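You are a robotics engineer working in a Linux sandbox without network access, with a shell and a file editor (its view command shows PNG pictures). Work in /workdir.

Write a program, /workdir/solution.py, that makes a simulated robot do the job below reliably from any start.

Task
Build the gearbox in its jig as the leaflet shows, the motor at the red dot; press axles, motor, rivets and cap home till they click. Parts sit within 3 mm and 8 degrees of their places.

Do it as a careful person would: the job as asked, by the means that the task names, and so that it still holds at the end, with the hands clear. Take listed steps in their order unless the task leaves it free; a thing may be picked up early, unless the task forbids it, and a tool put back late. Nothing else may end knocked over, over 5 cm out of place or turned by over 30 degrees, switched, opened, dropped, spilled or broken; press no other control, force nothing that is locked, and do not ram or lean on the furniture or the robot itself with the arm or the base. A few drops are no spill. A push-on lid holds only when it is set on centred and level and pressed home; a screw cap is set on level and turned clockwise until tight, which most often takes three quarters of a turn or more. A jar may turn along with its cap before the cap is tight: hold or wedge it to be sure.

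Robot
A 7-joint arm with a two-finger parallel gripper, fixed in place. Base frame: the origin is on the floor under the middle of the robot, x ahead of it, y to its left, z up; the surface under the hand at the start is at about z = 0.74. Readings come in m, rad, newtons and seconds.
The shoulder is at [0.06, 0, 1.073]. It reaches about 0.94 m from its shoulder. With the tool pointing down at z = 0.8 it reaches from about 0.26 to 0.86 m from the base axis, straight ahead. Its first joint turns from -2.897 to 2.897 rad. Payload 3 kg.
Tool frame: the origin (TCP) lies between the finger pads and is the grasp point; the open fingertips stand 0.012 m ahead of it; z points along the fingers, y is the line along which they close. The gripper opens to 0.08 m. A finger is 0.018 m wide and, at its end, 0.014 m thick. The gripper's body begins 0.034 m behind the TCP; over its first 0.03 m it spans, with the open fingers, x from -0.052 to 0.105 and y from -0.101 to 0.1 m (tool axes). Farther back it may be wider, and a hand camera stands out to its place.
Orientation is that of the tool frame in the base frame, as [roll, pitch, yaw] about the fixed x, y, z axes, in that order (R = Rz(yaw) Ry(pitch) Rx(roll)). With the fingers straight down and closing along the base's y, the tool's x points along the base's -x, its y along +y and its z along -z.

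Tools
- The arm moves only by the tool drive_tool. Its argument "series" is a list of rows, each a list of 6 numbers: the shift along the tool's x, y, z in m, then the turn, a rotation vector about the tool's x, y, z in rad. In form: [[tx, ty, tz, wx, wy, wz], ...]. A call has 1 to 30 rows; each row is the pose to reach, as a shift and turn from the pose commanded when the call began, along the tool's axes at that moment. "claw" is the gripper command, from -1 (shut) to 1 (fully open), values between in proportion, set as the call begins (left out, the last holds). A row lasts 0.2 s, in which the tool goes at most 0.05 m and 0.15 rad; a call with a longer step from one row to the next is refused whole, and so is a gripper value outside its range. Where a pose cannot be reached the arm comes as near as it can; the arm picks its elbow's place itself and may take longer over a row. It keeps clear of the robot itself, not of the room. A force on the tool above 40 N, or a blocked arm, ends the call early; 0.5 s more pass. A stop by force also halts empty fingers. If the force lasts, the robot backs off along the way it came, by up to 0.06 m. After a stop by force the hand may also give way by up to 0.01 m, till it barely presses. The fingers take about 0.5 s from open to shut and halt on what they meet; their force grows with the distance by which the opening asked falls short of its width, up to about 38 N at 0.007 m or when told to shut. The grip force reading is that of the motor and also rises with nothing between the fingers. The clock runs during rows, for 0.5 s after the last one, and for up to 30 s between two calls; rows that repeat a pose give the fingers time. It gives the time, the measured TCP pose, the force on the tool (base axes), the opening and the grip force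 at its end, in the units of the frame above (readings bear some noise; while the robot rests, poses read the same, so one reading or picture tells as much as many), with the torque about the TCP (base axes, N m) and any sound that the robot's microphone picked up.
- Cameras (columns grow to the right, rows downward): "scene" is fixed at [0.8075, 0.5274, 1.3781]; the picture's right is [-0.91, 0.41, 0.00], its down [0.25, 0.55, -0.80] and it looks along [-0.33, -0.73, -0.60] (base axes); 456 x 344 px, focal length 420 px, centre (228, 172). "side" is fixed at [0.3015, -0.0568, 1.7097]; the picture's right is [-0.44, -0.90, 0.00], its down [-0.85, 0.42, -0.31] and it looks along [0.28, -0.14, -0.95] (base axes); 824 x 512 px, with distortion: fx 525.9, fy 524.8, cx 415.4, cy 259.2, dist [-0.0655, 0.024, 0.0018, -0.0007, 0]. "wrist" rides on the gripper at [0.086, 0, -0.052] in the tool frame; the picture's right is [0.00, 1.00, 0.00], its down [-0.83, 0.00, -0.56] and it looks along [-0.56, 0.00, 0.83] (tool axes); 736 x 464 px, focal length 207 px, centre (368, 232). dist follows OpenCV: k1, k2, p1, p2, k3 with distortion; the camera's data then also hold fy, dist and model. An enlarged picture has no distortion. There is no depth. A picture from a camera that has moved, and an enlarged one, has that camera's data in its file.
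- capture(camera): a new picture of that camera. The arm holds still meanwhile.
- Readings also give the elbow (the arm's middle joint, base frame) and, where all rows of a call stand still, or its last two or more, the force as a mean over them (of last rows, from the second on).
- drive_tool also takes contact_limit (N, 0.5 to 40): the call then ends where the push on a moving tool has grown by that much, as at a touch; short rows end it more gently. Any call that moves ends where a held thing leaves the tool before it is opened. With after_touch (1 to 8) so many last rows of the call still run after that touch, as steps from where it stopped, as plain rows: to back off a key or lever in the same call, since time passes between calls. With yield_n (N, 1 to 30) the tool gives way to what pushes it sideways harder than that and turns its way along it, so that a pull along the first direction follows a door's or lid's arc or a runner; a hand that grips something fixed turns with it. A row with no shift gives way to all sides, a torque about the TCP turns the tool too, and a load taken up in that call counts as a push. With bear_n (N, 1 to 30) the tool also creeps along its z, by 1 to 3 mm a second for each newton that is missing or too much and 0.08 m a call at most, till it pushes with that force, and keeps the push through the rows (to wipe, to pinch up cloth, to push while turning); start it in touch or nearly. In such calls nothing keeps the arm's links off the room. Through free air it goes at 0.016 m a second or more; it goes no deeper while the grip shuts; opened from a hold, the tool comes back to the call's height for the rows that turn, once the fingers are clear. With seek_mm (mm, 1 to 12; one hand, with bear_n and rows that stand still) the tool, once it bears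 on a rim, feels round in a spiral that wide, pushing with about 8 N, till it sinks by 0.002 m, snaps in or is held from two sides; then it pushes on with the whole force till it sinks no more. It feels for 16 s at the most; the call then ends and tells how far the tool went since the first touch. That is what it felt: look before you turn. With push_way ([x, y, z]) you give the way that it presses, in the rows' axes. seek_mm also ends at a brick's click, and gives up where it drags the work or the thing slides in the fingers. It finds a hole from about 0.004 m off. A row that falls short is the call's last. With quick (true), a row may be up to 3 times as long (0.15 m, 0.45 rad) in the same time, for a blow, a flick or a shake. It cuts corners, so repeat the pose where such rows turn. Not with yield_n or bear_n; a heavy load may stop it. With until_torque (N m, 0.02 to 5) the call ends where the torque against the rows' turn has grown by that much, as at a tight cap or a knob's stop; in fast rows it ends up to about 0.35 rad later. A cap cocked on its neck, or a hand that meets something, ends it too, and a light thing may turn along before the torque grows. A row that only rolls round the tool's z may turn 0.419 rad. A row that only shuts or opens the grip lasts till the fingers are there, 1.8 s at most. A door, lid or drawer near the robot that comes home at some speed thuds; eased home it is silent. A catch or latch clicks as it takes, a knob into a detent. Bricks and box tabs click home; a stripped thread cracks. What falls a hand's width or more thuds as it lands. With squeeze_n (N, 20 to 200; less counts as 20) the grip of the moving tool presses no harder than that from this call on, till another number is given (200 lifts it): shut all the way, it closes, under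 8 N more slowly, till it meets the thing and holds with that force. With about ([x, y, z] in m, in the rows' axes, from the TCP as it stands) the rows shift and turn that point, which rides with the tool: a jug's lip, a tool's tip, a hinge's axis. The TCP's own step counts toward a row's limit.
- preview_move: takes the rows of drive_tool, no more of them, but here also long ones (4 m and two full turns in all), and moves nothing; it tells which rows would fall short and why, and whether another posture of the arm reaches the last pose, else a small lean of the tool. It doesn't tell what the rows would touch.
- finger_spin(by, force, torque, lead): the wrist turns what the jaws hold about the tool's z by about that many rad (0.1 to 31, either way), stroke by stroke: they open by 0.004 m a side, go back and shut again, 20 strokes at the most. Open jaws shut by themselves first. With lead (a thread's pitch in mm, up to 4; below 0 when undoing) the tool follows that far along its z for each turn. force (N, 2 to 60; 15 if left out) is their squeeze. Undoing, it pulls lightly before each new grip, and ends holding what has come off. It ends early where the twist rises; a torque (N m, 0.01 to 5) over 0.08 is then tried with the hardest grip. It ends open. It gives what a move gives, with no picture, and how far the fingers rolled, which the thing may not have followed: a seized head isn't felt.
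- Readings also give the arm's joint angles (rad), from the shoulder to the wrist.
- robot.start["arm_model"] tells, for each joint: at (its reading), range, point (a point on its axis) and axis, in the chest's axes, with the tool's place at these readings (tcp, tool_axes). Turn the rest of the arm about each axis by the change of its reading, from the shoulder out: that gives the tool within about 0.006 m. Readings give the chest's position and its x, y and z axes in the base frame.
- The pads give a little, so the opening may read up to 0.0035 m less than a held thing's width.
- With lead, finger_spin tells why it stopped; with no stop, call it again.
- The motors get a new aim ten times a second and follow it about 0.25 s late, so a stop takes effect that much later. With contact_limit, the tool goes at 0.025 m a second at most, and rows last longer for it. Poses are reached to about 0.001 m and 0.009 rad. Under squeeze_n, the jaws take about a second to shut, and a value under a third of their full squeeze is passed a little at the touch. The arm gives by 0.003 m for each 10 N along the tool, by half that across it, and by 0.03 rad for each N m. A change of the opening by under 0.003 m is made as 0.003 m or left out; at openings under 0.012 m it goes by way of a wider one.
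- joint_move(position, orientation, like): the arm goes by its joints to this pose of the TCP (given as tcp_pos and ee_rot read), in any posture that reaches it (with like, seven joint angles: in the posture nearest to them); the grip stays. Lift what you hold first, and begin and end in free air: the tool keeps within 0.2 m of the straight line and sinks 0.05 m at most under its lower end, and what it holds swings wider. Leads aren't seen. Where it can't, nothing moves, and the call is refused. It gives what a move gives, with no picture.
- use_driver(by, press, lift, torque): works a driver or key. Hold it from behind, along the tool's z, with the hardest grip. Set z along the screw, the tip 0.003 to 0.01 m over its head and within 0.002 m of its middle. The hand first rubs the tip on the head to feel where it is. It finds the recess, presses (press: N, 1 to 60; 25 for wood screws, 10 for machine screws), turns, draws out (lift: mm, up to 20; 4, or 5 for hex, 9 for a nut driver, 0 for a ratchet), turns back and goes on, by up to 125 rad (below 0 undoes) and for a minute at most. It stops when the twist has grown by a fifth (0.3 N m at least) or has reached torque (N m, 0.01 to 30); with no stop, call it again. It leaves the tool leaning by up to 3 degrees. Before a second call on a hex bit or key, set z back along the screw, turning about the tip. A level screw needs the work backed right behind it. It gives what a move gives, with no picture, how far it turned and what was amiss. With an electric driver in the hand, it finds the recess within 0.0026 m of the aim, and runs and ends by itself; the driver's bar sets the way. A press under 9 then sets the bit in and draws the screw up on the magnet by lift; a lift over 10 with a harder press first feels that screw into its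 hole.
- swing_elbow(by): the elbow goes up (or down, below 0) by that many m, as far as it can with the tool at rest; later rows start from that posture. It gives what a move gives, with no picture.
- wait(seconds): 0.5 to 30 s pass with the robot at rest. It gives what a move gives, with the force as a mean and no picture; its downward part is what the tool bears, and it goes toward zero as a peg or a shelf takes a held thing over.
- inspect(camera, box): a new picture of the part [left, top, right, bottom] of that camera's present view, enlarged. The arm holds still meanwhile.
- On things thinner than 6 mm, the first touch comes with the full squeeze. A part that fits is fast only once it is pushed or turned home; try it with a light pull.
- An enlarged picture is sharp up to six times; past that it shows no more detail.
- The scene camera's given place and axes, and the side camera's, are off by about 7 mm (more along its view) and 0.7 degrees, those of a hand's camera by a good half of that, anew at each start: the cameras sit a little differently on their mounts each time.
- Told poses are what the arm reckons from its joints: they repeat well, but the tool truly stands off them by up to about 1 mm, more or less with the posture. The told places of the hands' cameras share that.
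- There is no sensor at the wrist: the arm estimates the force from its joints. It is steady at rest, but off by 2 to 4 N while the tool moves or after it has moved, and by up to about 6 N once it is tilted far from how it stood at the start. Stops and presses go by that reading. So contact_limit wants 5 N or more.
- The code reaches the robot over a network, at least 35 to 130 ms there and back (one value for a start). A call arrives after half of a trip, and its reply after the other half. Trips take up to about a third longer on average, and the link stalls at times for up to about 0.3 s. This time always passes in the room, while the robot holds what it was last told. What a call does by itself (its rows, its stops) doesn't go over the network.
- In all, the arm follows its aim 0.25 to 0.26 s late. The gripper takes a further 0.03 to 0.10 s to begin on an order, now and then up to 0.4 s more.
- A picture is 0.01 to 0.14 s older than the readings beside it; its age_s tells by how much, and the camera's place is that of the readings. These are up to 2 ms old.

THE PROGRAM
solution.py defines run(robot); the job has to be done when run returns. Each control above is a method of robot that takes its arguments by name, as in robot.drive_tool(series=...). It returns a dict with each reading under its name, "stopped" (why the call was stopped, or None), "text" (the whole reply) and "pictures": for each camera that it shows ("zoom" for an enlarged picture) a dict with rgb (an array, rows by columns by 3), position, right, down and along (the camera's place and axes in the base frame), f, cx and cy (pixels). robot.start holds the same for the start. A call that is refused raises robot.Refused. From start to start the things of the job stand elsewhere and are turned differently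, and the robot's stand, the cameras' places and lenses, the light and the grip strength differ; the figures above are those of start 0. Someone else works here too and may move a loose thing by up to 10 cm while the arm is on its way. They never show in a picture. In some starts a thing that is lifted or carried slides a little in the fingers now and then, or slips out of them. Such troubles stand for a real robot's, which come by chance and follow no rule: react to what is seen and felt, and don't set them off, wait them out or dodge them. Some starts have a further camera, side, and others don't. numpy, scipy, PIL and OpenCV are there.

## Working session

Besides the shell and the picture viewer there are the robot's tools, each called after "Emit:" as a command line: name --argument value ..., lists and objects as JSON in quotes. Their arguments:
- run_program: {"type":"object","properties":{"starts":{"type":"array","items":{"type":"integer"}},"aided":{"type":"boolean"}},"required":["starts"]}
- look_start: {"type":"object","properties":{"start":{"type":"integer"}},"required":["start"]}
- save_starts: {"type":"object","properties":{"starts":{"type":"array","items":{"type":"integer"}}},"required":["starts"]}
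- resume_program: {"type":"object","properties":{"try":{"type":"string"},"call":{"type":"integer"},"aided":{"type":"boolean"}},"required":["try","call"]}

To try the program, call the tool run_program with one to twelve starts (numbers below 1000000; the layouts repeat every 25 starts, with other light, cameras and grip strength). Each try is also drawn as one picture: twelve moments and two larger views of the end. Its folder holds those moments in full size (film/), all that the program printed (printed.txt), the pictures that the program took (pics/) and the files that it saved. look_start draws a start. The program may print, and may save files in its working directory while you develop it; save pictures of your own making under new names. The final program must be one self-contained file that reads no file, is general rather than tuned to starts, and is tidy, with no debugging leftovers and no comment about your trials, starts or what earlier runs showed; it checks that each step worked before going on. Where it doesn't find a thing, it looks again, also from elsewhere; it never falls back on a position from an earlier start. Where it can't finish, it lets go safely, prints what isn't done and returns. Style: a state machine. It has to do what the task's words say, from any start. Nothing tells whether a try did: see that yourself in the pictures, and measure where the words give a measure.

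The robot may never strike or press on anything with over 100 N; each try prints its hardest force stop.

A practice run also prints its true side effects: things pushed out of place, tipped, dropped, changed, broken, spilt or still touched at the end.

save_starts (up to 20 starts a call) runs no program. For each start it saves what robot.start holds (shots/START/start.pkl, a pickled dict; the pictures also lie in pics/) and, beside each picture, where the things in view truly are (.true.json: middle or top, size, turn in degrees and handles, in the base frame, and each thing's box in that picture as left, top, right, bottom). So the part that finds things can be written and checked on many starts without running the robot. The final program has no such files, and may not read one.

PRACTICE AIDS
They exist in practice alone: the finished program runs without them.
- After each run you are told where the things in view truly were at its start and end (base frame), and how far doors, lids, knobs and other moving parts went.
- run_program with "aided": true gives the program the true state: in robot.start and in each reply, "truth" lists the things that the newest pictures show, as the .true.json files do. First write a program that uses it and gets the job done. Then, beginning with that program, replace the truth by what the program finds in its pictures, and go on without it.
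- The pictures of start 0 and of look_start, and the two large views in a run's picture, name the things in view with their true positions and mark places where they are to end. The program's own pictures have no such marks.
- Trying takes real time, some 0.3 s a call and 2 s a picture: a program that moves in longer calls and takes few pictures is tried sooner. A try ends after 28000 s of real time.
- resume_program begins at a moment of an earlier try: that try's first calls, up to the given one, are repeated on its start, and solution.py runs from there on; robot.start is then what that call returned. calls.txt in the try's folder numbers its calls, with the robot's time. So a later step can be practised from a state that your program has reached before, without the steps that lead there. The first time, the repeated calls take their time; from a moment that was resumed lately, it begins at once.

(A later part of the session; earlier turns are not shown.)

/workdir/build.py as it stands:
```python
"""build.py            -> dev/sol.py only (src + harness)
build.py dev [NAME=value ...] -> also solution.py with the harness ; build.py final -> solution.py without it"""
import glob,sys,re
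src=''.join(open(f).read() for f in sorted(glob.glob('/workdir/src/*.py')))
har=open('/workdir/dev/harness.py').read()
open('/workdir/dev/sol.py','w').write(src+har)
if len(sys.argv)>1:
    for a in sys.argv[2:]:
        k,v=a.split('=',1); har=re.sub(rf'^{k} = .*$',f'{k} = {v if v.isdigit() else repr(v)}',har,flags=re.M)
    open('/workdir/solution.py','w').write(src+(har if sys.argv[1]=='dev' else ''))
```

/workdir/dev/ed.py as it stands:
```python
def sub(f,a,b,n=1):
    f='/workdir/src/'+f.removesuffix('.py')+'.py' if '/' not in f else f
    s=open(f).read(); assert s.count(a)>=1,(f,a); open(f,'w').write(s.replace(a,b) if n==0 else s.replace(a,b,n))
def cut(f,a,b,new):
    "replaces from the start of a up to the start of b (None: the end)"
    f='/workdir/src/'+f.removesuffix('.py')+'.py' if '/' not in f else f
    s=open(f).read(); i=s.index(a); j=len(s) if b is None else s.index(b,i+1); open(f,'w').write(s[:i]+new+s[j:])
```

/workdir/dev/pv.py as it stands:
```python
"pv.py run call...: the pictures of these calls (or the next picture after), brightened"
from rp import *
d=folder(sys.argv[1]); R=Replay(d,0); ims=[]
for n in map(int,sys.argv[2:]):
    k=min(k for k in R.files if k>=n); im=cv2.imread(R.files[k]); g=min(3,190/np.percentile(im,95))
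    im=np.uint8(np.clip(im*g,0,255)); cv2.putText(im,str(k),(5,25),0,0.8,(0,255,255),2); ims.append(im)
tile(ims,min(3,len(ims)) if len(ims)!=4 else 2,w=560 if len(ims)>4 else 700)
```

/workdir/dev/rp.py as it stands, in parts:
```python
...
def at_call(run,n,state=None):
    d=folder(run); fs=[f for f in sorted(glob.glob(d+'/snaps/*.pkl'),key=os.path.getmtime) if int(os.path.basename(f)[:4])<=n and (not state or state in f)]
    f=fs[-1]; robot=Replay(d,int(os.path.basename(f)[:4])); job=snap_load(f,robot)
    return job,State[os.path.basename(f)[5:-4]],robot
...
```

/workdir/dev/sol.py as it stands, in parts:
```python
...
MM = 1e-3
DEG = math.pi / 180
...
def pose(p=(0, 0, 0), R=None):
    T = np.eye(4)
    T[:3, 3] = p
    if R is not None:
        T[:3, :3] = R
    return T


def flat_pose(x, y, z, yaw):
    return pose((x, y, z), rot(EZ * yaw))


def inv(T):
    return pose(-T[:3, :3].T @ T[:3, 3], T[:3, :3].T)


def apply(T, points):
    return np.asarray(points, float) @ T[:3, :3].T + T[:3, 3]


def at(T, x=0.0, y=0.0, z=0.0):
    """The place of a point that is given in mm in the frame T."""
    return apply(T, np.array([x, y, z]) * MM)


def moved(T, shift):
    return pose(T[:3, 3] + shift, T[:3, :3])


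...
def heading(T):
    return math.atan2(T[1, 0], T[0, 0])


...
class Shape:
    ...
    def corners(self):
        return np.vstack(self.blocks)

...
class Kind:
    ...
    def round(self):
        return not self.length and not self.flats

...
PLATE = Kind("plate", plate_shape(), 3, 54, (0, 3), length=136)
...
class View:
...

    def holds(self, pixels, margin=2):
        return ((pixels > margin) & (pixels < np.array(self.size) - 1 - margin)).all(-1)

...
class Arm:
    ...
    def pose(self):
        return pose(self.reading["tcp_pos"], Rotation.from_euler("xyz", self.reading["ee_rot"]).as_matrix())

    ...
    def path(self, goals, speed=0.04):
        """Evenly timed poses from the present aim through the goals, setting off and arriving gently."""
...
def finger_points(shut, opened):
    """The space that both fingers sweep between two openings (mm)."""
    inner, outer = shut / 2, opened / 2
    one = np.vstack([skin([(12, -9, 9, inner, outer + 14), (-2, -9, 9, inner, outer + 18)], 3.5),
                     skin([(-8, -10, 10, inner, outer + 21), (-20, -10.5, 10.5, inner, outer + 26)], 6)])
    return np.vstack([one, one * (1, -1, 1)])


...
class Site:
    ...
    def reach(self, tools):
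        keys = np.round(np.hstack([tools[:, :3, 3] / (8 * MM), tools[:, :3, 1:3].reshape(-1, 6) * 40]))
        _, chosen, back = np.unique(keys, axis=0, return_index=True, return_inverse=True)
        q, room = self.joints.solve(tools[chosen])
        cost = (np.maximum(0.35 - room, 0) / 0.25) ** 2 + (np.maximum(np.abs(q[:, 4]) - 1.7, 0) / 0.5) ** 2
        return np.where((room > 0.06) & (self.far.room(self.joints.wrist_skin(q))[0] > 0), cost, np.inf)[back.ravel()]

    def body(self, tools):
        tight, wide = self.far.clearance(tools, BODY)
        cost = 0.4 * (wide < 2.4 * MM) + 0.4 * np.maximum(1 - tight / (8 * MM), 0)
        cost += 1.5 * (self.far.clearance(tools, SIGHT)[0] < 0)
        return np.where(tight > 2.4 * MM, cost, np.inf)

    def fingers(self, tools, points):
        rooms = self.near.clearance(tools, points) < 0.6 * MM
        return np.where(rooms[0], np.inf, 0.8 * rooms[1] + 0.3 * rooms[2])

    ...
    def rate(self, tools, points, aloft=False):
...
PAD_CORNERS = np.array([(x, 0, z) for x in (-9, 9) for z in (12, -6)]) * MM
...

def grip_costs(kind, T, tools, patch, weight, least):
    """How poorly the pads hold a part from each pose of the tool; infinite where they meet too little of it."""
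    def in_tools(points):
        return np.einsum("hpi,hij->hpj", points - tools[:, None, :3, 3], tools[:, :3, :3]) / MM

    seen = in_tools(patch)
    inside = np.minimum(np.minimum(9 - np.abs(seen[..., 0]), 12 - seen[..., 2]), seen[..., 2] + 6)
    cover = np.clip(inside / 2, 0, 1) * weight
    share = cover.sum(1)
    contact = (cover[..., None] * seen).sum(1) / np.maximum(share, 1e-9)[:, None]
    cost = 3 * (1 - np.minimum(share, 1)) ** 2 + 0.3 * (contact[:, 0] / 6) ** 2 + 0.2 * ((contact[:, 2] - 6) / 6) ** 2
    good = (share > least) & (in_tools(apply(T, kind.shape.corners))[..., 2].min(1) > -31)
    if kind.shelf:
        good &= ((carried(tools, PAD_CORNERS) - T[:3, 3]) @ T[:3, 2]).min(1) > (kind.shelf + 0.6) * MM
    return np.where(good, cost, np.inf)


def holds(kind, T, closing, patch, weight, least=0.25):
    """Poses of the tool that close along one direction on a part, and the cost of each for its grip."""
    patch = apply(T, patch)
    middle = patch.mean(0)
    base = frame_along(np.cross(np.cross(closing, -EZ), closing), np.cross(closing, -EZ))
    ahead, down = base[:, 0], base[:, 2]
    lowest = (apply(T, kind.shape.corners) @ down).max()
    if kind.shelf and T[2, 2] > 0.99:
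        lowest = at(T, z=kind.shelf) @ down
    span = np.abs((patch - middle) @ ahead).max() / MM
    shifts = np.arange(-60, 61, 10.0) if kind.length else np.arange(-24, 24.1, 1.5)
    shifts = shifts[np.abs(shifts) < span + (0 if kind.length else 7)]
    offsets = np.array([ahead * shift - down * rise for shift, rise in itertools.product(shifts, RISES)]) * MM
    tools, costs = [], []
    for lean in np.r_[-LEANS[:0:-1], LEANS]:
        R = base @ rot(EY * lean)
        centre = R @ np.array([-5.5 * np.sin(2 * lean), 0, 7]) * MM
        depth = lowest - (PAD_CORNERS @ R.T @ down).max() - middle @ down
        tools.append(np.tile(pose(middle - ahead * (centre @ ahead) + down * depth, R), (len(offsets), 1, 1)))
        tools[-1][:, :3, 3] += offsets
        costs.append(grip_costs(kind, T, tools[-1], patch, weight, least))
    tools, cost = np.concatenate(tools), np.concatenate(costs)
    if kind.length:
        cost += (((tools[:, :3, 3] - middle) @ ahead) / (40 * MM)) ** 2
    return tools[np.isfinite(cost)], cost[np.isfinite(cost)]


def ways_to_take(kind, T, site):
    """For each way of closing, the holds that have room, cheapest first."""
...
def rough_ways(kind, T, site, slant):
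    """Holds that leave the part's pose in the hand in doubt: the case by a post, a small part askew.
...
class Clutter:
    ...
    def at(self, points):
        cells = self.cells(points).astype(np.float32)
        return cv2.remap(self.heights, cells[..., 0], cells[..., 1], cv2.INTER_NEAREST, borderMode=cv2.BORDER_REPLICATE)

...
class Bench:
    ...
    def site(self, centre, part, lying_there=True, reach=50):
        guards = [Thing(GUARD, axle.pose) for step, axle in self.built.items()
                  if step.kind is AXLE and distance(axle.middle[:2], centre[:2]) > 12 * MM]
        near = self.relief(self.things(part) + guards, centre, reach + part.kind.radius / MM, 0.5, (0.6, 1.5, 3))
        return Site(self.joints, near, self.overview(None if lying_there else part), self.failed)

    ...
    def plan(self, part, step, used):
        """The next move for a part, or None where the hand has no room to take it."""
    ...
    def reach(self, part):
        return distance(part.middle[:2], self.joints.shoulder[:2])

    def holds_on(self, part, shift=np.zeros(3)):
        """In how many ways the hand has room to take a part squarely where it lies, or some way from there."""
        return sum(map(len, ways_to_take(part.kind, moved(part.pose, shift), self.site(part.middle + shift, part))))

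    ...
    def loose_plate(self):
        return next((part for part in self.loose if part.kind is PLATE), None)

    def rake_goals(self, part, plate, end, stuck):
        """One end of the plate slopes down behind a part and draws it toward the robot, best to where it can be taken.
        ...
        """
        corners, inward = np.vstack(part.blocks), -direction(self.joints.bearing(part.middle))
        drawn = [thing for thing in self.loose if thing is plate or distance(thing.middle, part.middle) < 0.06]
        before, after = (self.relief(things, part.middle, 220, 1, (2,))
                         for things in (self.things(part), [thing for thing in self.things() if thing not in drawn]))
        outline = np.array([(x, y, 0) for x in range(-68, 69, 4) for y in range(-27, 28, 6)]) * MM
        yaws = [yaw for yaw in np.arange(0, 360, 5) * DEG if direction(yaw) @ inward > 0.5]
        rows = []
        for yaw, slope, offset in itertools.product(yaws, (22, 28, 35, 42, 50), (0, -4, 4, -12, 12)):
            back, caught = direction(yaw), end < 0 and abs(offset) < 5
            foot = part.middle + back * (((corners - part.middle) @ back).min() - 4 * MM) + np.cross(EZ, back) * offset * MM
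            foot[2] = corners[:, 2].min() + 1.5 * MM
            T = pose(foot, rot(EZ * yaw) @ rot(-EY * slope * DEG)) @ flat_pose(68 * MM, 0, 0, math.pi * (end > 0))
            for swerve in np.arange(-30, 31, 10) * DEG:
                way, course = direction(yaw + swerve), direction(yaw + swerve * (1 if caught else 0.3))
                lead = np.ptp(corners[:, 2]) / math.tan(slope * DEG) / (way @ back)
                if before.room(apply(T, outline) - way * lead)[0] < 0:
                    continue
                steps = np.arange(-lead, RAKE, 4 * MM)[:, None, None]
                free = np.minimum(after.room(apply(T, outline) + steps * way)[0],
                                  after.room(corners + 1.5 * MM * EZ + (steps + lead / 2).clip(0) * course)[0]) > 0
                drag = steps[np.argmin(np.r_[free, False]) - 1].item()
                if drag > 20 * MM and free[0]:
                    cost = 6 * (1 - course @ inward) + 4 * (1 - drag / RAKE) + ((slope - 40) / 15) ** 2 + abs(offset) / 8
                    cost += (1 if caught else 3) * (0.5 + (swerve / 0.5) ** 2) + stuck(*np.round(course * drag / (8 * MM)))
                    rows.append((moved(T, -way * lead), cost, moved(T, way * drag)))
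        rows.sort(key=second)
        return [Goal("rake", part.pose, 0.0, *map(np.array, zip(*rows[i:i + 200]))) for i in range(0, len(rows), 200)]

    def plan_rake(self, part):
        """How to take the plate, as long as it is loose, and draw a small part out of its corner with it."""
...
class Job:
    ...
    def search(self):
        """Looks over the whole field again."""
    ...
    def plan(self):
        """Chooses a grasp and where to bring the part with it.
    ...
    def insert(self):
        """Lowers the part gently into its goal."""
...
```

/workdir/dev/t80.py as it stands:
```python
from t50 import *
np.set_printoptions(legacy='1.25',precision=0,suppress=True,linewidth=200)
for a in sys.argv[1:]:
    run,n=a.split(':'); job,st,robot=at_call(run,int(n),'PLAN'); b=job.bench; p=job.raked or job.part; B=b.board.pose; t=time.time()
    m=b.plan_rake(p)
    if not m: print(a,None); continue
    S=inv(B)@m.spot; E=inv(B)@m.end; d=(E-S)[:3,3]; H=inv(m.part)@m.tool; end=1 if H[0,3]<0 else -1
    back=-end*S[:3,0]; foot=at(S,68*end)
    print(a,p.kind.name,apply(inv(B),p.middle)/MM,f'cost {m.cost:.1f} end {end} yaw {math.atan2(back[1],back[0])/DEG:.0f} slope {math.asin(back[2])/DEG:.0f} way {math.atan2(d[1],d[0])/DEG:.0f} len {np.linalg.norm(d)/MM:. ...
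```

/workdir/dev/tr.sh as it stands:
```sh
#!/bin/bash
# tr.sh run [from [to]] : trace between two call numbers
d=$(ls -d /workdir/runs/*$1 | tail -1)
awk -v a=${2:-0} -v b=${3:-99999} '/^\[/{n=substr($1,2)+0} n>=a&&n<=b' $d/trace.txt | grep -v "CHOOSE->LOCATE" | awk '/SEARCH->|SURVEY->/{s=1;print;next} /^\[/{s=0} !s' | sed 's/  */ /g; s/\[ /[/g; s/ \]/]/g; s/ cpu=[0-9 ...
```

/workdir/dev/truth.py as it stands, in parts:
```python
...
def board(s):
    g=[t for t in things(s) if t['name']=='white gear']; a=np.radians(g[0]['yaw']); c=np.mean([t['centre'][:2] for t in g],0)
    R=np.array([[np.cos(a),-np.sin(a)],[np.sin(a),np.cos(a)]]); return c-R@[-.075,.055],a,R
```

```bash
cd /workdir; python dev/an.py 043_start309 | cut -c1-900 | head -20;  python dev/an.py 043_start317 | cut -c1-1500
```

```text
== 043_start309 
38 case: L38(.68 t0) seat0.2,4/4 
58 axle: L58(.68 t0) seat0.0,0/0 P18 * L81(.68 t0) seat0.0,0/0 CARRY92>SEARCH SEARCH94 L112(.58 t90) noplan L135(.68 t0) seat0.0,0/0 P20 * L158(.67 t0) seat0.0,0/0 P18 * SEARCH185 L203(.83 t90) lying9.5,0/0 L221(.83 t90) holder7.1,48/42 L243(.67 t0) seat0.0,0/0 P18 * 
266 white gear: L266(.77 t0) seat0.6,0/0 CARRY277>SEARCH SEARCH279 L297(.67 t117) noplan 
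301 rivet: L301(.78 t90) lying9.5,0/0 
316 white gear: L316(.80 t0) seat2.2,4/4 C( 0.0 19.6 5.0) seat2.9,12/17 C( 0.1 19.8 3.6 ) seat2.7,8/8 C( 0.1 20.0 0.8) seat2.7,8/8 C( 0.0 20.3 0.4) seat2.6,12/12 C( 0.0 20.1 2.2) seat2.6,12/12 C( 0.0 19.4 6.7) seat3.0,12/19 C( 0.1 19.6 3.5) seat2.7,8/8 C( 0.0 20.1 1.7 ) seat2.6,12/12 A456(h.83 d0.9 r3 g.71) C( 0.1 19.1 6.3) seat3.0,8/14 A472(h.40 d2.7 r1 g.68) C( 0.1 19.5 6.5) seat3.0,12/19 C( 0.0 20.3 1.4) seat2.6,12/12 C( 0.1 19.7 6.5 ) seat3.0,12/19 C( 0.0 20.4 0.6 ) seat2.6,12/12 C( 0.0 19.6 4.5) seat2.7,8/8 A552(h.64 d0.8 r6 g.72) C( 0.0 20.1 1.0) seat2.6,12/12 C( 0.0 21.3 0.5) seat2.6,12/12 C( 0.0 21.1 1.9) seat2.6,12/12 C( 0.0 21.4 2.1) seat2.6,12/12 C( 0.0 20.5 4.8) seat2.6,12/12 A635(h.46 d0.7 r5 g.70) C( 0.0 19.7 2.3) seat2.7,8/8 C( 0.1 20.3 0.7) seat2.6,12/12 C( 0.1 19.7 3.8) seat2.7,8/8 C( 0.2 19.3 1.3) seat2.7,8/8 C( 0.1 19.3 1.6) seat2.7,8/8 C( 0.1 19.3 1.9) seat2.7,8/8 C( 
== 043_start317 
26 case: L26(.77 t0) seat0.2,0/0 
49 axle: L49(.72 t0) seat0.0,0/0 P16 * L72(.73 t0) seat0.0,0/0 P17 * L95(.72 t0) seat0.0,0/0 P17 * L121(.66 t0) seat0.0,0/0 P14 * 
144 white gear: L144(.80 t0) seat0.6,0/0 L164(.81 t0) seat0.6,0/0 L184(.81 t0) seat0.6,0/0 
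204 output gear: L204(.78 t0) seat0.1,8/8 
224 motor: L224(.72 t90) holder6.5,48/42 CARRY235>SEARCH SEARCH236 L254(.74 t90) lying10.4,4/4 L270(.73 t90) holder9.6,48/42 L288(.60 t0) seat0.8,0/0 C(0.0 1.1 0.2) home1.5,0/0 P14 * 
325 red sleeve: L325(.92 t0) seat0.1,4/4 
345 yellow sleeve: L345(.82 t0) seat0.0,0/0 
365 blue sleeve: L365(.80 t0) seat0.2,0/0 
385 rivet: L385(.76 t90) noplan L389(.82 t89) lying11.5,1/0 L404(.78 t90) rake17.5,42/7 L428(.77 t90) noplan L432(.79 t90) noplan 
436 plate: L436(.91 t0) seat0.2,0/0 
456 rivet: L456(.83 t90) holder8.4,52/38 L474(.69 t0) seat0.3,0/0 A486(h.86 d1.4 r0 g.76) P16 * L500(.80 t90) seat5.7,50/40 pick504>LOCATE[met=0.92 gap=16.0] L512(0.23 t90)>SEARCH SEARCH516 L534(.81 t90) seat5.8,50/40 C(0.0 1.3 0.8) home0.7,0/0 P17 * L570(.77 t89) seat5.2,48/41 C(0.0 1.4 0.2) home0.7,0/0 P19 * L604(.80 t90) noplan L608(.74 t91) noplan L612(.81 t90) noplan L616(.77 t90) noplan L620( t90)>SEARCH SEARCH620 L638(.80 t91) noplan L642(.79 t90) noplan L646(.80 t90) noplan L650(.76 t91) noplan L654( t91)>CHOOSE L654(.78 t90) noplan L658(.79 t90) noplan L662(.79 t90) noplan L666(.78 t91) noplan L670( t91)>SEARCH SEARCH670 L688(.83 t90) noplan L692(.78 t90) noplan L696(.80 t89) noplan L700(.78 t90) noplan L704( t90)>CHOOSE L704(.79 t90) noplan L708(.80 t90) noplan L712(.78 t90) noplan L716(.81 t90) noplan L720( t90)>FINISH
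```

```bash
cd /workdir && W=240 dev/tr.sh 043_start309 266 345 | cut -c1-240 | head -60; cd dev; python pv.py 043_start309 299 301 332 335 && cp ../m.png ../m1.png; python an.py 043_start309 | tail -3 | rev | cut -c1-1200 | rev
```

```text
[266] LOCATE->PLAN white gear b=[-125.29 54.55 17.46] t0 t=494
 identify white gear score=0.77 d=[-0.04 0.19 -2.25] tilt=0
[270] PLAN->PICK white gear b=[-125.29 54.55 17.46] t0 goal=seat cost=0.6 w=10.5 rough=False tilt 0->0 lift=20.0 mid=[0. 0. 12.05] t=494
[270] PICK->CARRY white gear b=[-125.29 54.55 17.46] t0 gap=9.5 t=517
 fit white gear met=0.92 d=[0.11 -0.14 0.11] r=[0.05 -0.11 -0.]
[277] CARRY->SEARCH white gear b=[-305.23 -99.86 58.68] t0 seat[0.57 36.79 0.2] t=522
 #278 [] row 15: the held thing left t p=[621. 177.7 810.] F=[1. -1. 1.] 
[279] SEARCH->CHOOSE white gear b=[-305.23 -99.86 58.68] t0 seat[0.57 36.79 0.2] plate[66 -268 11]; output gear[60 33 23].89; white gear[-25 55 18].82; white gear[-76 55 18].81; roller[148 3 12].93; cap[-207 -13 6].99; red sleeve[-294 108 1
[297] LOCATE->PLAN white gear b=[-289.55 -100.36 27.44] t117 t=554
 register met=0.77 d=[-0.11 -0.31 0.18] r=0.01
 identify white gear score=0.67 d=[-2.74 -6.34 -4.34] tilt=117
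[301] PLAN->LOCATE rivet b=[165.23 -243.29 4.93] t90 t=554
[301] LOCATE->PLAN rivet b=[165.21 -243.06 4.93] t90 t=588
 identify rivet score=0.78 d=[0.23 0.02 -0.21] tilt=90
[305] PLAN->PICK rivet b=[165.21 -243.06 4.93] t90 goal=lying cost=9.5 w=9.5 rough=False tilt 0->0 lift=5.4 mid=[-4.5 -0. 7.85] t=588
[305] PICK->CARRY rivet b=[165.21 -243.06 4.93] t90 gap=8.7 t=599
 fit rivet met=0.78 d=[0. 0.56 0.07] r=[-0.04 -0.01 0.03]
[312] CARRY->INSERT rivet b=[165.21 -243.06 4.93] t90 t=604
[313] INSERT->RELEASE rivet b=[165.21 -243.06 4.93] t90 t=607
[314] RELEASE->CHOOSE rivet b=[-328.08 -246.56 5.52] t90 t=609
[316] LOCATE->PLAN white gear b=[-74.95 54.73 17.55] t0 t=616
 identify white gear score=0.80 d=[0.14 -0.64 -0.85] tilt=0
[320] PLAN->PICK white gear b=[-74.95 54.73 17.55] t0 goal=seat cost=2.2 w=10.5 rough=False tilt 4->4 lift=20.0 mid=[7.14 0. 12.18] t=616
[320] PICK->CARRY white gear b=[-74.95 54.73 17.55] t0 gap=9.5 t=629
 fit white gear met=0.94 d=[0.11 0.44 0.13] r=[-0.06 -0.09 -0.]
[327] CARRY->ALIGN white gear b=[-74.95 54.73 17.55] t0 t=633
[328] ALIGN->INSERT white gear b=[-304.16 -100.87 58.27] t0 seat[0.91 36.38 0.16] t=635
 register met=0.72 d=[0.39 -1.12 0.03] r=-0.03
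 hand 0.82 0.51 0.82 0.45 d=[0.12 -0.04 -0.01] r=[0.5 0.11 -0.07] met=0.82
[331] INSERT->RELEASE white gear b=[-304.16 -100.87 58.27] t0 seat[0.91 36.38 0.16] t=638
[332] RELEASE->CHECK white gear b=[-305.26 -100.38 41.94] t0 seat[0.42 20.05 0.3] t=640
[334] CHECK->PLAN white gear b=[-304.84 -100.24 41.58] t5 seat[0.04 19.69 5.03] t=640
 register met=0.75 d=[0.4 -1.17 0.19] r=0.02
 fit white gear met=0.29 d=[-0.22 0.04 0.57] r=[0.29 -0.36 -0.04]
 fit white gear met=0.29 d=[-0.01 0.03 0.78] r=[1.46 -0.31 -0.04]
 fit white gear met=0.27 d=[0.01 0.01 0.09] r=[0.65 -0.41 -0.06]
 fit white gear met=0.29 d=[-0.15 -0.1 0.78] r=[-0.89 1.13 -0.01]
 fit white gear met=0.32 d=[-0.06 -0.08 0.34] r=[0.11 0.75 -0.03]
 fit white gear met=0.33 d=[-0.01 -0.07 0.31] r=[-1.7 -0.34 0.01]
 fit white gear met=0.52 d=[-0.12 0.01 2.05] r=[2.81 0.14 0.01]
 fit white gear met=0.54 d=[0. -0. 1.51] r=[0.68 -1.02 -0.05]
 fit white gear met=0.70 d=[0.04 -0. -0.31] r=[-5.02 0.32 0.03]
[336] PLAN->PICK white gear b=[-304.84 -100.24 41.58] t5 seat[0.04 19.69 5.03] goal=seat cost=2.9 w=10.5 rough=False tilt 12->17 lift=20.0 mid=[8.25 0. 13.03] t=640
[336] PICK->CARRY white gear b=[-304.84 -100.24 41.58] t5 seat[0.04 19.69 5.03] gap=9.5 t=654
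 fit white gear met=0.94 d=[-0.43 1.19 0.12] r=[-1.52 0.13 0.02]
[343] CARRY->ALIGN white gear b=[-304.84 -100.24 41.58] t5 seat[0.04 19.69 5.03] t=656
[344] ALIGN->INSERT white gear b=[-305. -100.3 59.01] t0 seat[0.16 37.12 0.21] t=659
 register met=0.70 d=[0.4 -1.34 -0.14] r=0.05
 hand 0.81 0.81 0.81 0.81 d=[0.11 -0.13 0.28] r=[-0. 0.03 -0.01] met=0.81bash: rev: command not found
bash: rev: command not found
```

View /workdir/m1.png

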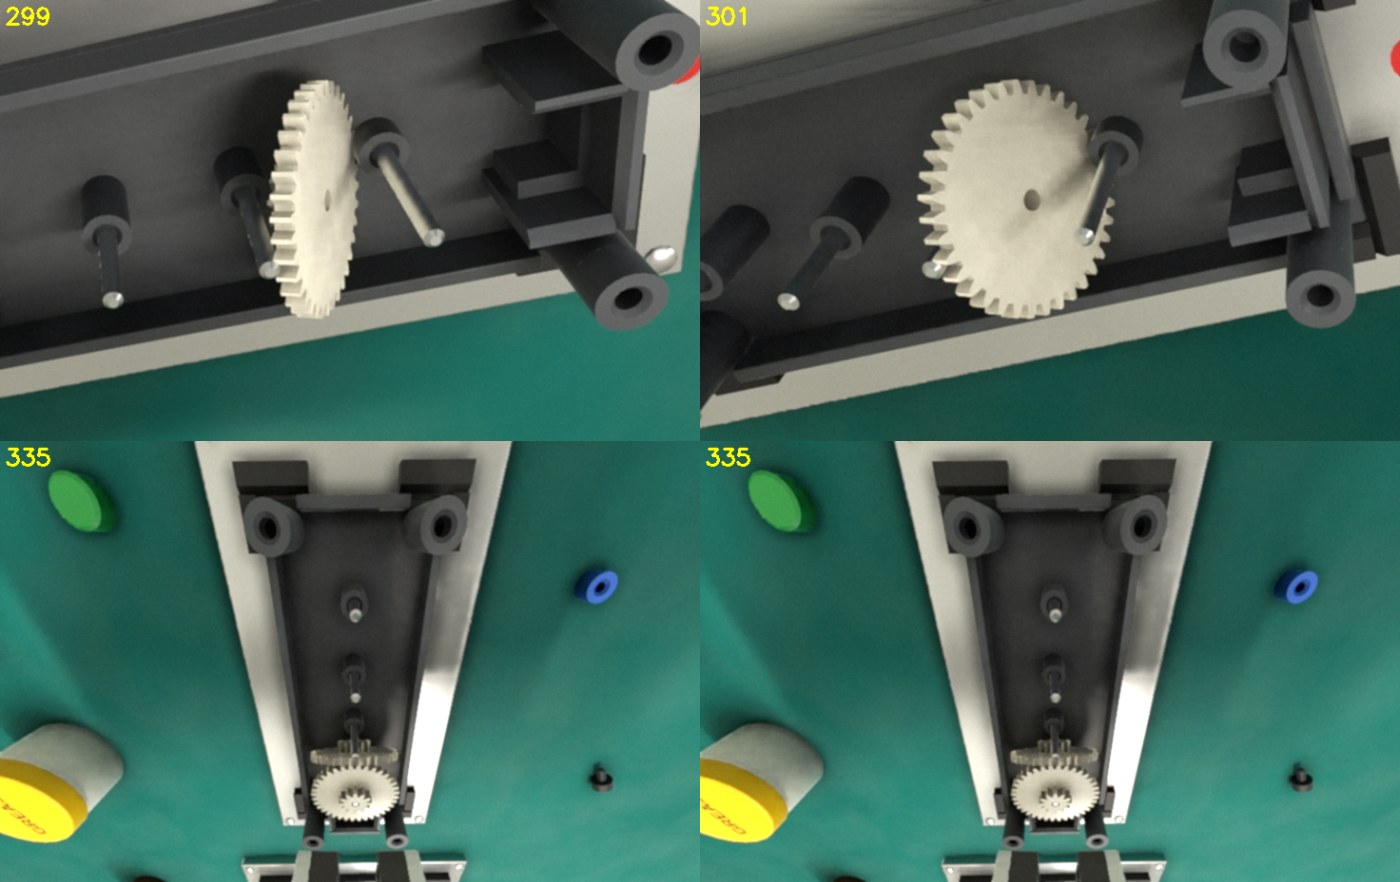

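```bash
cd /workdir && python - <<'E'
import glob,re,collections,numpy as np
n=0;seen=set()
for f in sorted(glob.glob('runs/0[234]*/trace.txt')):
    L=[l for l in open(f).read().split('\n') if l.startswith('[')]
    if not L or not L[0].startswith('[0]'): continue
    n+=1
    for i,l in enumerate(L):
        m=re.match(r'\[(\d+)\] (CARRY|INSERT)->SEARCH (.*?) b=\[(.*?)\]',l)
        if m:
            p=np.array(m[4].split(),float)
            nxt=next((re.search(r'b=\[(.*?)\] t(\d+)',k) for k in L[i+1:] if re.match(r'\[\d+\] LOCATE->PLAN '+m[3],k)),None)
            q=np.array(nxt[1].split(),float) if nxt else np.zeros(3)
            on=lambda p: abs(p[0]+279)<80 and abs(p[1]+92)<45
            print(f[5:-10],m[1],m[2][0],m[3],p.round().astype(int),'OVER' if on(p) else '','->',q.round().astype(int),nxt and nxt[2],'ON' if on(q) else '') if on(p) or on(q) else seen.add((f,i))
print(n,'runs',len(seen),'elsewhere')
E
```

```text
023_start15 36 C case [ -84 -221   17]  -> [-243 -123   30] 4 ON
034_start1 128 C axle [-18 -58  23]  -> [-236 -126   22] 90 ON
034_start1 161 C axle [-236 -126   22] OVER -> [-203 -118   22] 26 ON
036_start24 80 C axle [-207  -76   70] OVER -> [-176  -70    6] 73 
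037_start209 118 C axle [-257 -100   53] OVER -> [-265 -107   13] 90 ON
043_start307 400 C yellow sleeve [-212  -64   80] OVER -> [-182  -89    5] 89 
043_start309 92 C axle [-281 -100   50] OVER -> [-267  -79   13] 90 ON
043_start309 277 C white gear [-305 -100   59] OVER -> [-290 -100   27] 117 ON
043_start311 237 C motor [-245  -54   73] OVER -> [-251  -20    7] 88 
72 runs 43 elsewhere
```

```bash
cd /workdir/dev && W=250 ./tr.sh 043_start317 404 436 | grep -v "    fit" | cut -c1-250; cat > t104.py <<'E'
from rp import *
job,st,robot=at_call('043_start317',432,'PLAN'); b=job.bench; part=job.raked or job.part
P0=part.pose.copy(); print(apply(inv(b.field),part.middle)/MM,(inv(b.field)@P0)[:3,2],b.reach(part))
for y in range(130,10,-15):
    row=''
    for x in range(165,245,12):
        part.pose=moved(P0,(at(b.field,x,y)-at(P0,z=8))*(1,1,0)); site=b.site(part.middle,part)
        ch='#' if b.holds_on(part) else next((str(s) for s in (0,8,15,20) if any(g for sl in {s,-s} for g in rough_ways(part.kind,part.pose,site,sl))),'.')
        row+=f'{ch:>3}'
    print(y,row,flush=True)
E
timeout 550 python t104.py
```

```text
[404] LOCATE->PLAN rivet b=[180.33 129.86 5.22] t90 t=739
 identify rivet score=0.78 d=[-0.38 0.02 0.26] tilt=90
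[408] PLAN->PICK plate b=[58.11 -149.97 10.98] t1 goal=rake cost=17.5 w=54.0 rough=False tilt 42->7 lift=35.6 mid=[32.05 -0. 41.55] t=739
[408] PICK->CARRY plate b=[58.11 -149.97 10.98] t1 gap=53.1 t=784
 fit plate met=0.98 d=[-0.58 0.19 -0.04] r=[0.17 -0.28 0.06]
[416] CARRY->ALIGN plate b=[58.11 -149.97 10.98] t1 t=789
[417] ALIGN->INSERT plate b=[168.87 100.18 77.15] t35 t=792
 register met=0.51 d=[1.21 -0.68 -1.08] r=-0.17
 hand 0.94 0.93 0.94 0.94 d=[-0.11 0.09 0.18] r=[-0.16 0.19 0.07] met=0.94
[420] INSERT->RAKE plate b=[168.87 100.18 77.15] t35 t=794
[421] RAKE->CARRY plate b=[168.87 100.18 77.15] t35 t=801
[424] CARRY->INSERT plate b=[168.87 100.18 77.15] t35 t=806
[425] INSERT->RELEASE plate b=[168.87 100.18 77.15] t35 t=813
[426] RELEASE->LOCATE rivet b=[164.05 103.06 5.22] t90 t=816
[428] LOCATE->PLAN rivet b=[170.65 88.18 4.97] t90 t=824
 identify rivet score=0.77 d=[-14.73 -6.94 -0.25] tilt=90
[432] PLAN->CHOOSE rivet b=[170.65 88.18 4.97] t90 t=824
[432] LOCATE->PLAN rivet b=[169.92 87.22 5.48] t90 t=859
 identify rivet score=0.79 d=[-0.97 0.71 0.52] tilt=90
[436] PLAN->CHOOSE rivet b=[169.92 87.22 5.48] t90 t=859
[436] LOCATE->PLAN plate b=[59.02 -149.75 10.72] t0 t=894
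 fit plate met=0.97 d=[-0.15 -0.31 -0.6] r=[-0.73 -1.4 -0.08]
 fit plate met=0.91 d=[-0.05 -0.2 -0.21] r=[0.41 0.75 0.06]
[170.65   88.175   4.966] [-0.748 -0.663 -0.006] 0.837749172303231
130   .  .  .  .  .  .  .
115   .  .  .  .  .  .  .
```

```bash
cd /workdir/dev && cat > t105.py <<'E'
from rp import *
import cProfile,pstats
job,st,robot=at_call('043_start317',432,'PLAN'); b=job.bench; part=job.raked or job.part
pr=cProfile.Profile(); pr.enable(); m=b.plan(part,None,Counter()); pr.disable()
pstats.Stats(pr).sort_stats('cumtime').print_stats(22)
E
python t105.py | cut -c1-150 | tail -28; head -30 ../src/a_head.py; nproc; uptime
```

```text
   Ordered by: cumulative time
   List reduced from 279 to 22 due to restriction <22>

   ncalls  tottime  percall  cumtime  percall filename:lineno(function)
        1    0.001    0.001   50.384   50.384 /workdir/dev/sol.py:1817(plan)
      234    0.600    0.003   38.864    0.166 /workdir/dev/sol.py:1082(holds)
     6786    0.704    0.000   37.558    0.006 /workdir/dev/sol.py:1065(grip_costs)
    13572    3.083    0.000   35.872    0.003 /workdir/dev/sol.py:1067(in_tools)
    13572   32.756    0.002   32.756    0.002 {built-in method numpy._core._multiarray_umath.c_einsum}
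      175    0.119    0.001   30.172    0.172 /workdir/dev/sol.py:1124(rough_ways)
        1    0.002    0.002   19.103   19.103 /workdir/dev/sol.py:1885(plan_rake)
        2    0.890    0.445   16.324    8.162 /workdir/dev/sol.py:1852(rake_goals)
       83    0.082    0.001   15.183    0.183 /workdir/dev/sol.py:1109(ways_to_take)
       15    0.000    0.000   13.397    0.893 /workdir/dev/sol.py:1891(<lambda>)
       15    0.000    0.000   13.397    0.893 /workdir/dev/sol.py:1835(holds_on)
       15    0.000    0.000   13.181    0.879 {built-in method builtins.sum}
      248    0.037    0.000    7.600    0.031 /workdir/dev/sol.py:979(rate)
      248    0.023    0.000    7.061    0.028 /workdir/dev/sol.py:959(reach)
      248    1.114    0.004    6.443    0.026 /workdir/dev/sol.py:719(solve)
     4216    0.982    0.000    3.060    0.001 /workdir/dev/sol.py:693(forward)
    22051    1.609    0.000    1.970    0.000 /workdir/dev/sol.py:925(room)
    29512    0.576    0.000    1.848    0.000 /workdir/dev/sol.py:664(turn_matrices)
        9    0.003    0.000    1.480    0.164 /workdir/dev/sol.py:1150(cheapest_move)


"""Builds the note feed gearbox in its jig, in the order of the leaflet."""
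import itertools
import math
import re
from collections import Counter
from dataclasses import dataclass, replace
from enum import Enum, auto
from functools import cache, cached_property
from operator import itemgetter

import cv2
import numpy as np
from scipy import fft, ndimage
from scipy.spatial.transform import Rotation

MM = 1e-3
DEG = math.pi / 180
EX, EY, EZ = np.eye(3)
first, second = itemgetter(0), itemgetter(1)


# ---------------------------------------------------------------- poses

def unit(v):
    v = np.asarray(v, float)
    return v / (np.linalg.norm(v, axis=-1, keepdims=True) + 1e-12)


def rot(vec):
    return cv2.Rodrigues(np.asarray(vec, float))[0]
2
 15:38:45 up 13:58,  0 users,  load average: 0.93, 0.89, 0.80
```

```bash
cd /workdir && python - <<'E'
import sys; sys.path.insert(0,'/workdir/dev')
from ed import *
cut('f_plan','def grip_costs(','def holds(','''def grip_costs(kind, T, R, places, patch, weight, least):
    """How poorly the pads hold a part with the tool turned by R at each place; infinite where they meet too little."""
    seen = (patch @ R - (places @ R)[:, None]) / MM
    inside = np.minimum(np.minimum(9 - np.abs(seen[..., 0]), 12 - seen[..., 2]), seen[..., 2] + 6)
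    cover = np.clip(inside / 2, 0, 1) * weight
    share = cover.sum(1)
    contact = (cover[:, None] @ seen)[:, 0] / np.maximum(share, 1e-9)[:, None]
    cost = 3 * (1 - np.minimum(share, 1)) ** 2 + 0.3 * (contact[:, 0] / 6) ** 2 + 0.2 * ((contact[:, 2] - 6) / 6) ** 2
    good = (share > least) & (places @ R[:, 2] - (apply(T, kind.shape.corners) @ R[:, 2]).min() < 31 * MM)
    if kind.shelf:
        good &= (places - T[:3, 3]) @ T[:3, 2] + (PAD_CORNERS @ R.T @ T[:3, 2]).min() > (kind.shelf + 0.6) * MM
    return np.where(good, cost, np.inf)


''')
sub('f_plan','grip_costs(kind, T, tools[-1], patch, weight, least)','grip_costs(kind, T, R, tools[-1][:, :3, 3], patch, weight, least)')
E
python build.py; cd dev; python t105.py | cut -c1-150 | tail -28 | head -16;  timeout 400 python t104.py
```

```text
   Ordered by: cumulative time
   List reduced from 275 to 22 due to restriction <22>

   ncalls  tottime  percall  cumtime  percall filename:lineno(function)
        1    0.002    0.002   12.716   12.716 /workdir/dev/sol.py:1814(plan)
      248    0.032    0.000    7.561    0.030 /workdir/dev/sol.py:979(rate)
        1    0.002    0.002    7.296    7.296 /workdir/dev/sol.py:1882(plan_rake)
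      248    0.021    0.000    7.022    0.028 /workdir/dev/sol.py:959(reach)
      248    1.100    0.004    6.429    0.026 /workdir/dev/sol.py:719(solve)
        2    0.854    0.427    5.429    2.715 /workdir/dev/sol.py:1849(rake_goals)
      175    0.116    0.001    5.019    0.029 /workdir/dev/sol.py:1121(rough_ways)
     4216    0.981    0.000    3.066    0.001 /workdir/dev/sol.py:693(forward)
       83    0.078    0.001    2.744    0.033 /workdir/dev/sol.py:1106(ways_to_take)
       15    0.000    0.000    2.617    0.174 /workdir/dev/sol.py:1888(<lambda>)
       15    0.000    0.000    2.617    0.174 /workdir/dev/sol.py:1832(holds_on)
       15    0.000    0.000    2.401    0.160 {built-in method builtins.sum}
[170.65   88.175   4.966] [-0.748 -0.663 -0.006] 0.837749172303231
130   .  .  .  .  .  .  .
115   .  .  .  .  .  .  .
100   .  .  .  .  .  .  .
85   .  .  .  .  .  .  .
70   .  .  .  .  .  .  .
55   .  #  .  .  .  .  .
40   .  #  0  0  .  .  .
25   0  #  0  0  .  .  .
```

```bash
cd /workdir && python - <<'E'
import sys; sys.path.insert(0,'/workdir/dev')
from ed import *
sub('i_bench','''        for yaw, slope, offset in itertools.product(yaws, (22, 28, 35, 42, 50), (0, -4, 4, -12, 12)):
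''','''        lifts = (1.5, 7.5) if np.ptp(corners[:, 2]) > 9 * MM else (1.5,)     # the higher one clears the board
        for yaw, slope, offset, lift in itertools.product(yaws, (22, 28, 35, 42, 50), (0, -4, 4, -12, 12, -19, 19), lifts):
''')
sub('i_bench','''corners[:, 2].min() + 1.5 * MM
''','''corners[:, 2].min() + lift * MM
''')
sub('i_bench','''((slope - 40) / 15) ** 2 + abs(offset) / 8
''','''((slope - 40) / 15) ** 2 + (abs(offset) + lift) / 8
''')
E
python build.py; cd dev; python t80.py 043_start317:408 043_start317:432
```

```text
043_start317:408 rivet [180. 130.   5.] cost 17.7 end 1 yaw -131 slope 35 way -121 len 52 foot [204. 142.   2.] to [177.  98.   2.] 46s
043_start317:432 None
```

```bash
cd /workdir/dev && cat > t101.py <<'E'
from rp import *
job,st,robot=at_call('043_start317',432,'PLAN'); b=job.bench; part=job.raked or job.part
plate=b.loose_plate(); print(part.middle,b.reach(part),apply(inv(b.field),part.middle)/MM, np.ptp(np.vstack(part.blocks)[:,2]))
ways, site = list(ways_to_take(PLATE, plate.pose, b.site(plate.middle, plate))), b.site(part.middle, plate, False, 160)
for end in (1,):
    far=[g for way in ways for g in way if end * (inv(g.part) @ g.tool)[0, 3] < -20 * MM]
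    G=b.rake_goals(part,plate,end,lambda *c:0)
    P=np.concatenate([g.poses for g in G]); E=np.concatenate([g.ends for g in G]); yaw=np.array([round(heading(inv(b.field)@T)/DEG-180) for T in P]); print(sorted(Counter(yaw//5*5).items()))
    seen=set()
    for g in far:
        ip=inv(g.part)@g.tool; lean=round(math.asin(end*ip[0,2])/DEG); key=(lean,round(ip[0,3]/MM/10),round(ip[0,0]))
        if key in seen or lean<20: continue
        seen.add(key); tools=P@ip; r=np.isfinite(site.reach(tools)); bd=np.isfinite(site.body(tools)); f=np.isfinite(site.fingers(tools,finger_points(54,58)))
        print(end,key,r.sum(),bd.sum(),f.sum(),(r&bd&f).sum(),sorted(set(yaw[bd])),(np.isfinite(site.rate(E@ip,finger_points(54,58)))&r&bd&f).sum())
E
python t101.py | cut -c1-250
```

```text
[ 0.816 -0.362  0.744] 0.837749172303231 [170.65   88.175   4.966] 0.009928655613834936
[(np.int64(-110), 27), (np.int64(-105), 56), (np.int64(-100), 92), (np.int64(-95), 130), (np.int64(-90), 157), (np.int64(-85), 169), (np.int64(-80), 146), (np.int64(-75), 115), (np.int64(-70), 82), (np.int64(-65), 45)]
1 (20, -2, 1) 0 0 762 0 [] 0
1 (25, -2, 1) 21 0 755 0 [] 0
1 (30, -2, 1) 48 0 750 0 [] 0
1 (34, -2, 1) 51 0 743 0 [] 0
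1 (20, -5, 1) 50 0 665 0 [] 0
1 (38, -2, 1) 61 0 736 0 [] 0
1 (25, -5, 1) 52 0 656 0 [] 0
1 (42, -2, 1) 72 0 729 0 [] 0
1 (45, -2, 1) 79 0 718 0 [] 0
1 (20, -6, 1) 52 0 627 0 [] 0
1 (30, -5, 1) 76 0 647 0 [] 0
1 (25, -6, 1) 70 0 621 0 [] 0
1 (34, -5, 1) 74 0 641 0 [] 0
1 (38, -5, 1) 101 0 626 0 [] 0
1 (30, -6, 1) 76 0 607 0 [] 0
1 (34, -6, 1) 90 0 597 0 [] 0
1 (25, -4, 1) 52 0 700 0 [] 0
1 (38, -6, 1) 99 0 587 0 [] 0
1 (42, -6, 1) 79 0 582 0 [] 0
1 (45, -4, 1) 72 0 653 0 [] 0
1 (20, -2, -1) 0 0 762 0 [] 0
```

```bash
cd /workdir && python - <<'E'
import sys; sys.path.insert(0,'/workdir/dev')
from ed import *
sub('i_bench','''        lifts = (1.5, 7.5) if np.ptp(corners[:, 2]) > 9 * MM else (1.5,)     # the higher one clears the board
        for yaw, slope, offset, lift in itertools.product(yaws, (22, 28, 35, 42, 50), (0, -4, 4, -12, 12, -19, 19), lifts):
''','''        for yaw, slope, offset in itertools.product(yaws, (22, 28, 35, 42, 50), (0, -4, 4, -12, 12)):
''')
sub('i_bench','''corners[:, 2].min() + lift * MM
''','''corners[:, 2].min() + 1.5 * MM
''')
sub('i_bench','''(abs(offset) + lift) / 8
''','''abs(offset) / 8
''')
sub('i_bench','''np.arange(-30, 31, 10) * DEG:''','''np.arange(-40, 41, 10) * DEG:''')
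E
python build.py; cd dev; cat > t106.py <<'E'
from t50 import *
np.set_printoptions(legacy='1.25',precision=0,suppress=True,linewidth=200)
for a in sys.argv[1:]:
    run,n=a.split(':'); job,st,robot=at_call(run,int(n),'PLAN'); b=job.bench; p=job.raked or job.part; B=b.board.pose; t=time.time()
    pl=b.loose_plate(); pl.pose=pl.pose@flat_pose(0,0,0,math.pi)
    m=b.plan_rake(p)
    if not m: print(a,None); continue
    S=inv(B)@m.spot; E=inv(B)@m.end; d=(E-S)[:3,3]; H=inv(m.part)@m.tool; end=1 if H[0,3]<0 else -1
    back=-end*S[:3,0]; foot=at(S,68*end)
    print(a,p.kind.name,apply(inv(B),p.middle)/MM,f'cost {m.cost:.1f} end {end} yaw {math.atan2(back[1],back[0])/DEG:.0f} slope {math.asin(back[2])/DEG:.0f} way {math.atan2(d[1],d[0])/DEG:.0f} len {np.linalg.norm(d)/MM:.0f} foot',foot/MM,'to',(foot+d)/MM,f'{time.time()-t:.0f}s')
E
python t106.py 043_start317:408 043_start317:432
```

```text
043_start317:408 rivet [180. 130.   5.] cost 18.1 end -1 yaw -131 slope 28 way -121 len 56 foot [206. 146.   2.] to [177.  98.   2.] 19s
043_start317:432 rivet [171.  88.   5.] cost 14.7 end -1 yaw -131 slope 35 way -91 len 88 foot [182. 113.   1.] to [180.  25.   1.] 9s
```

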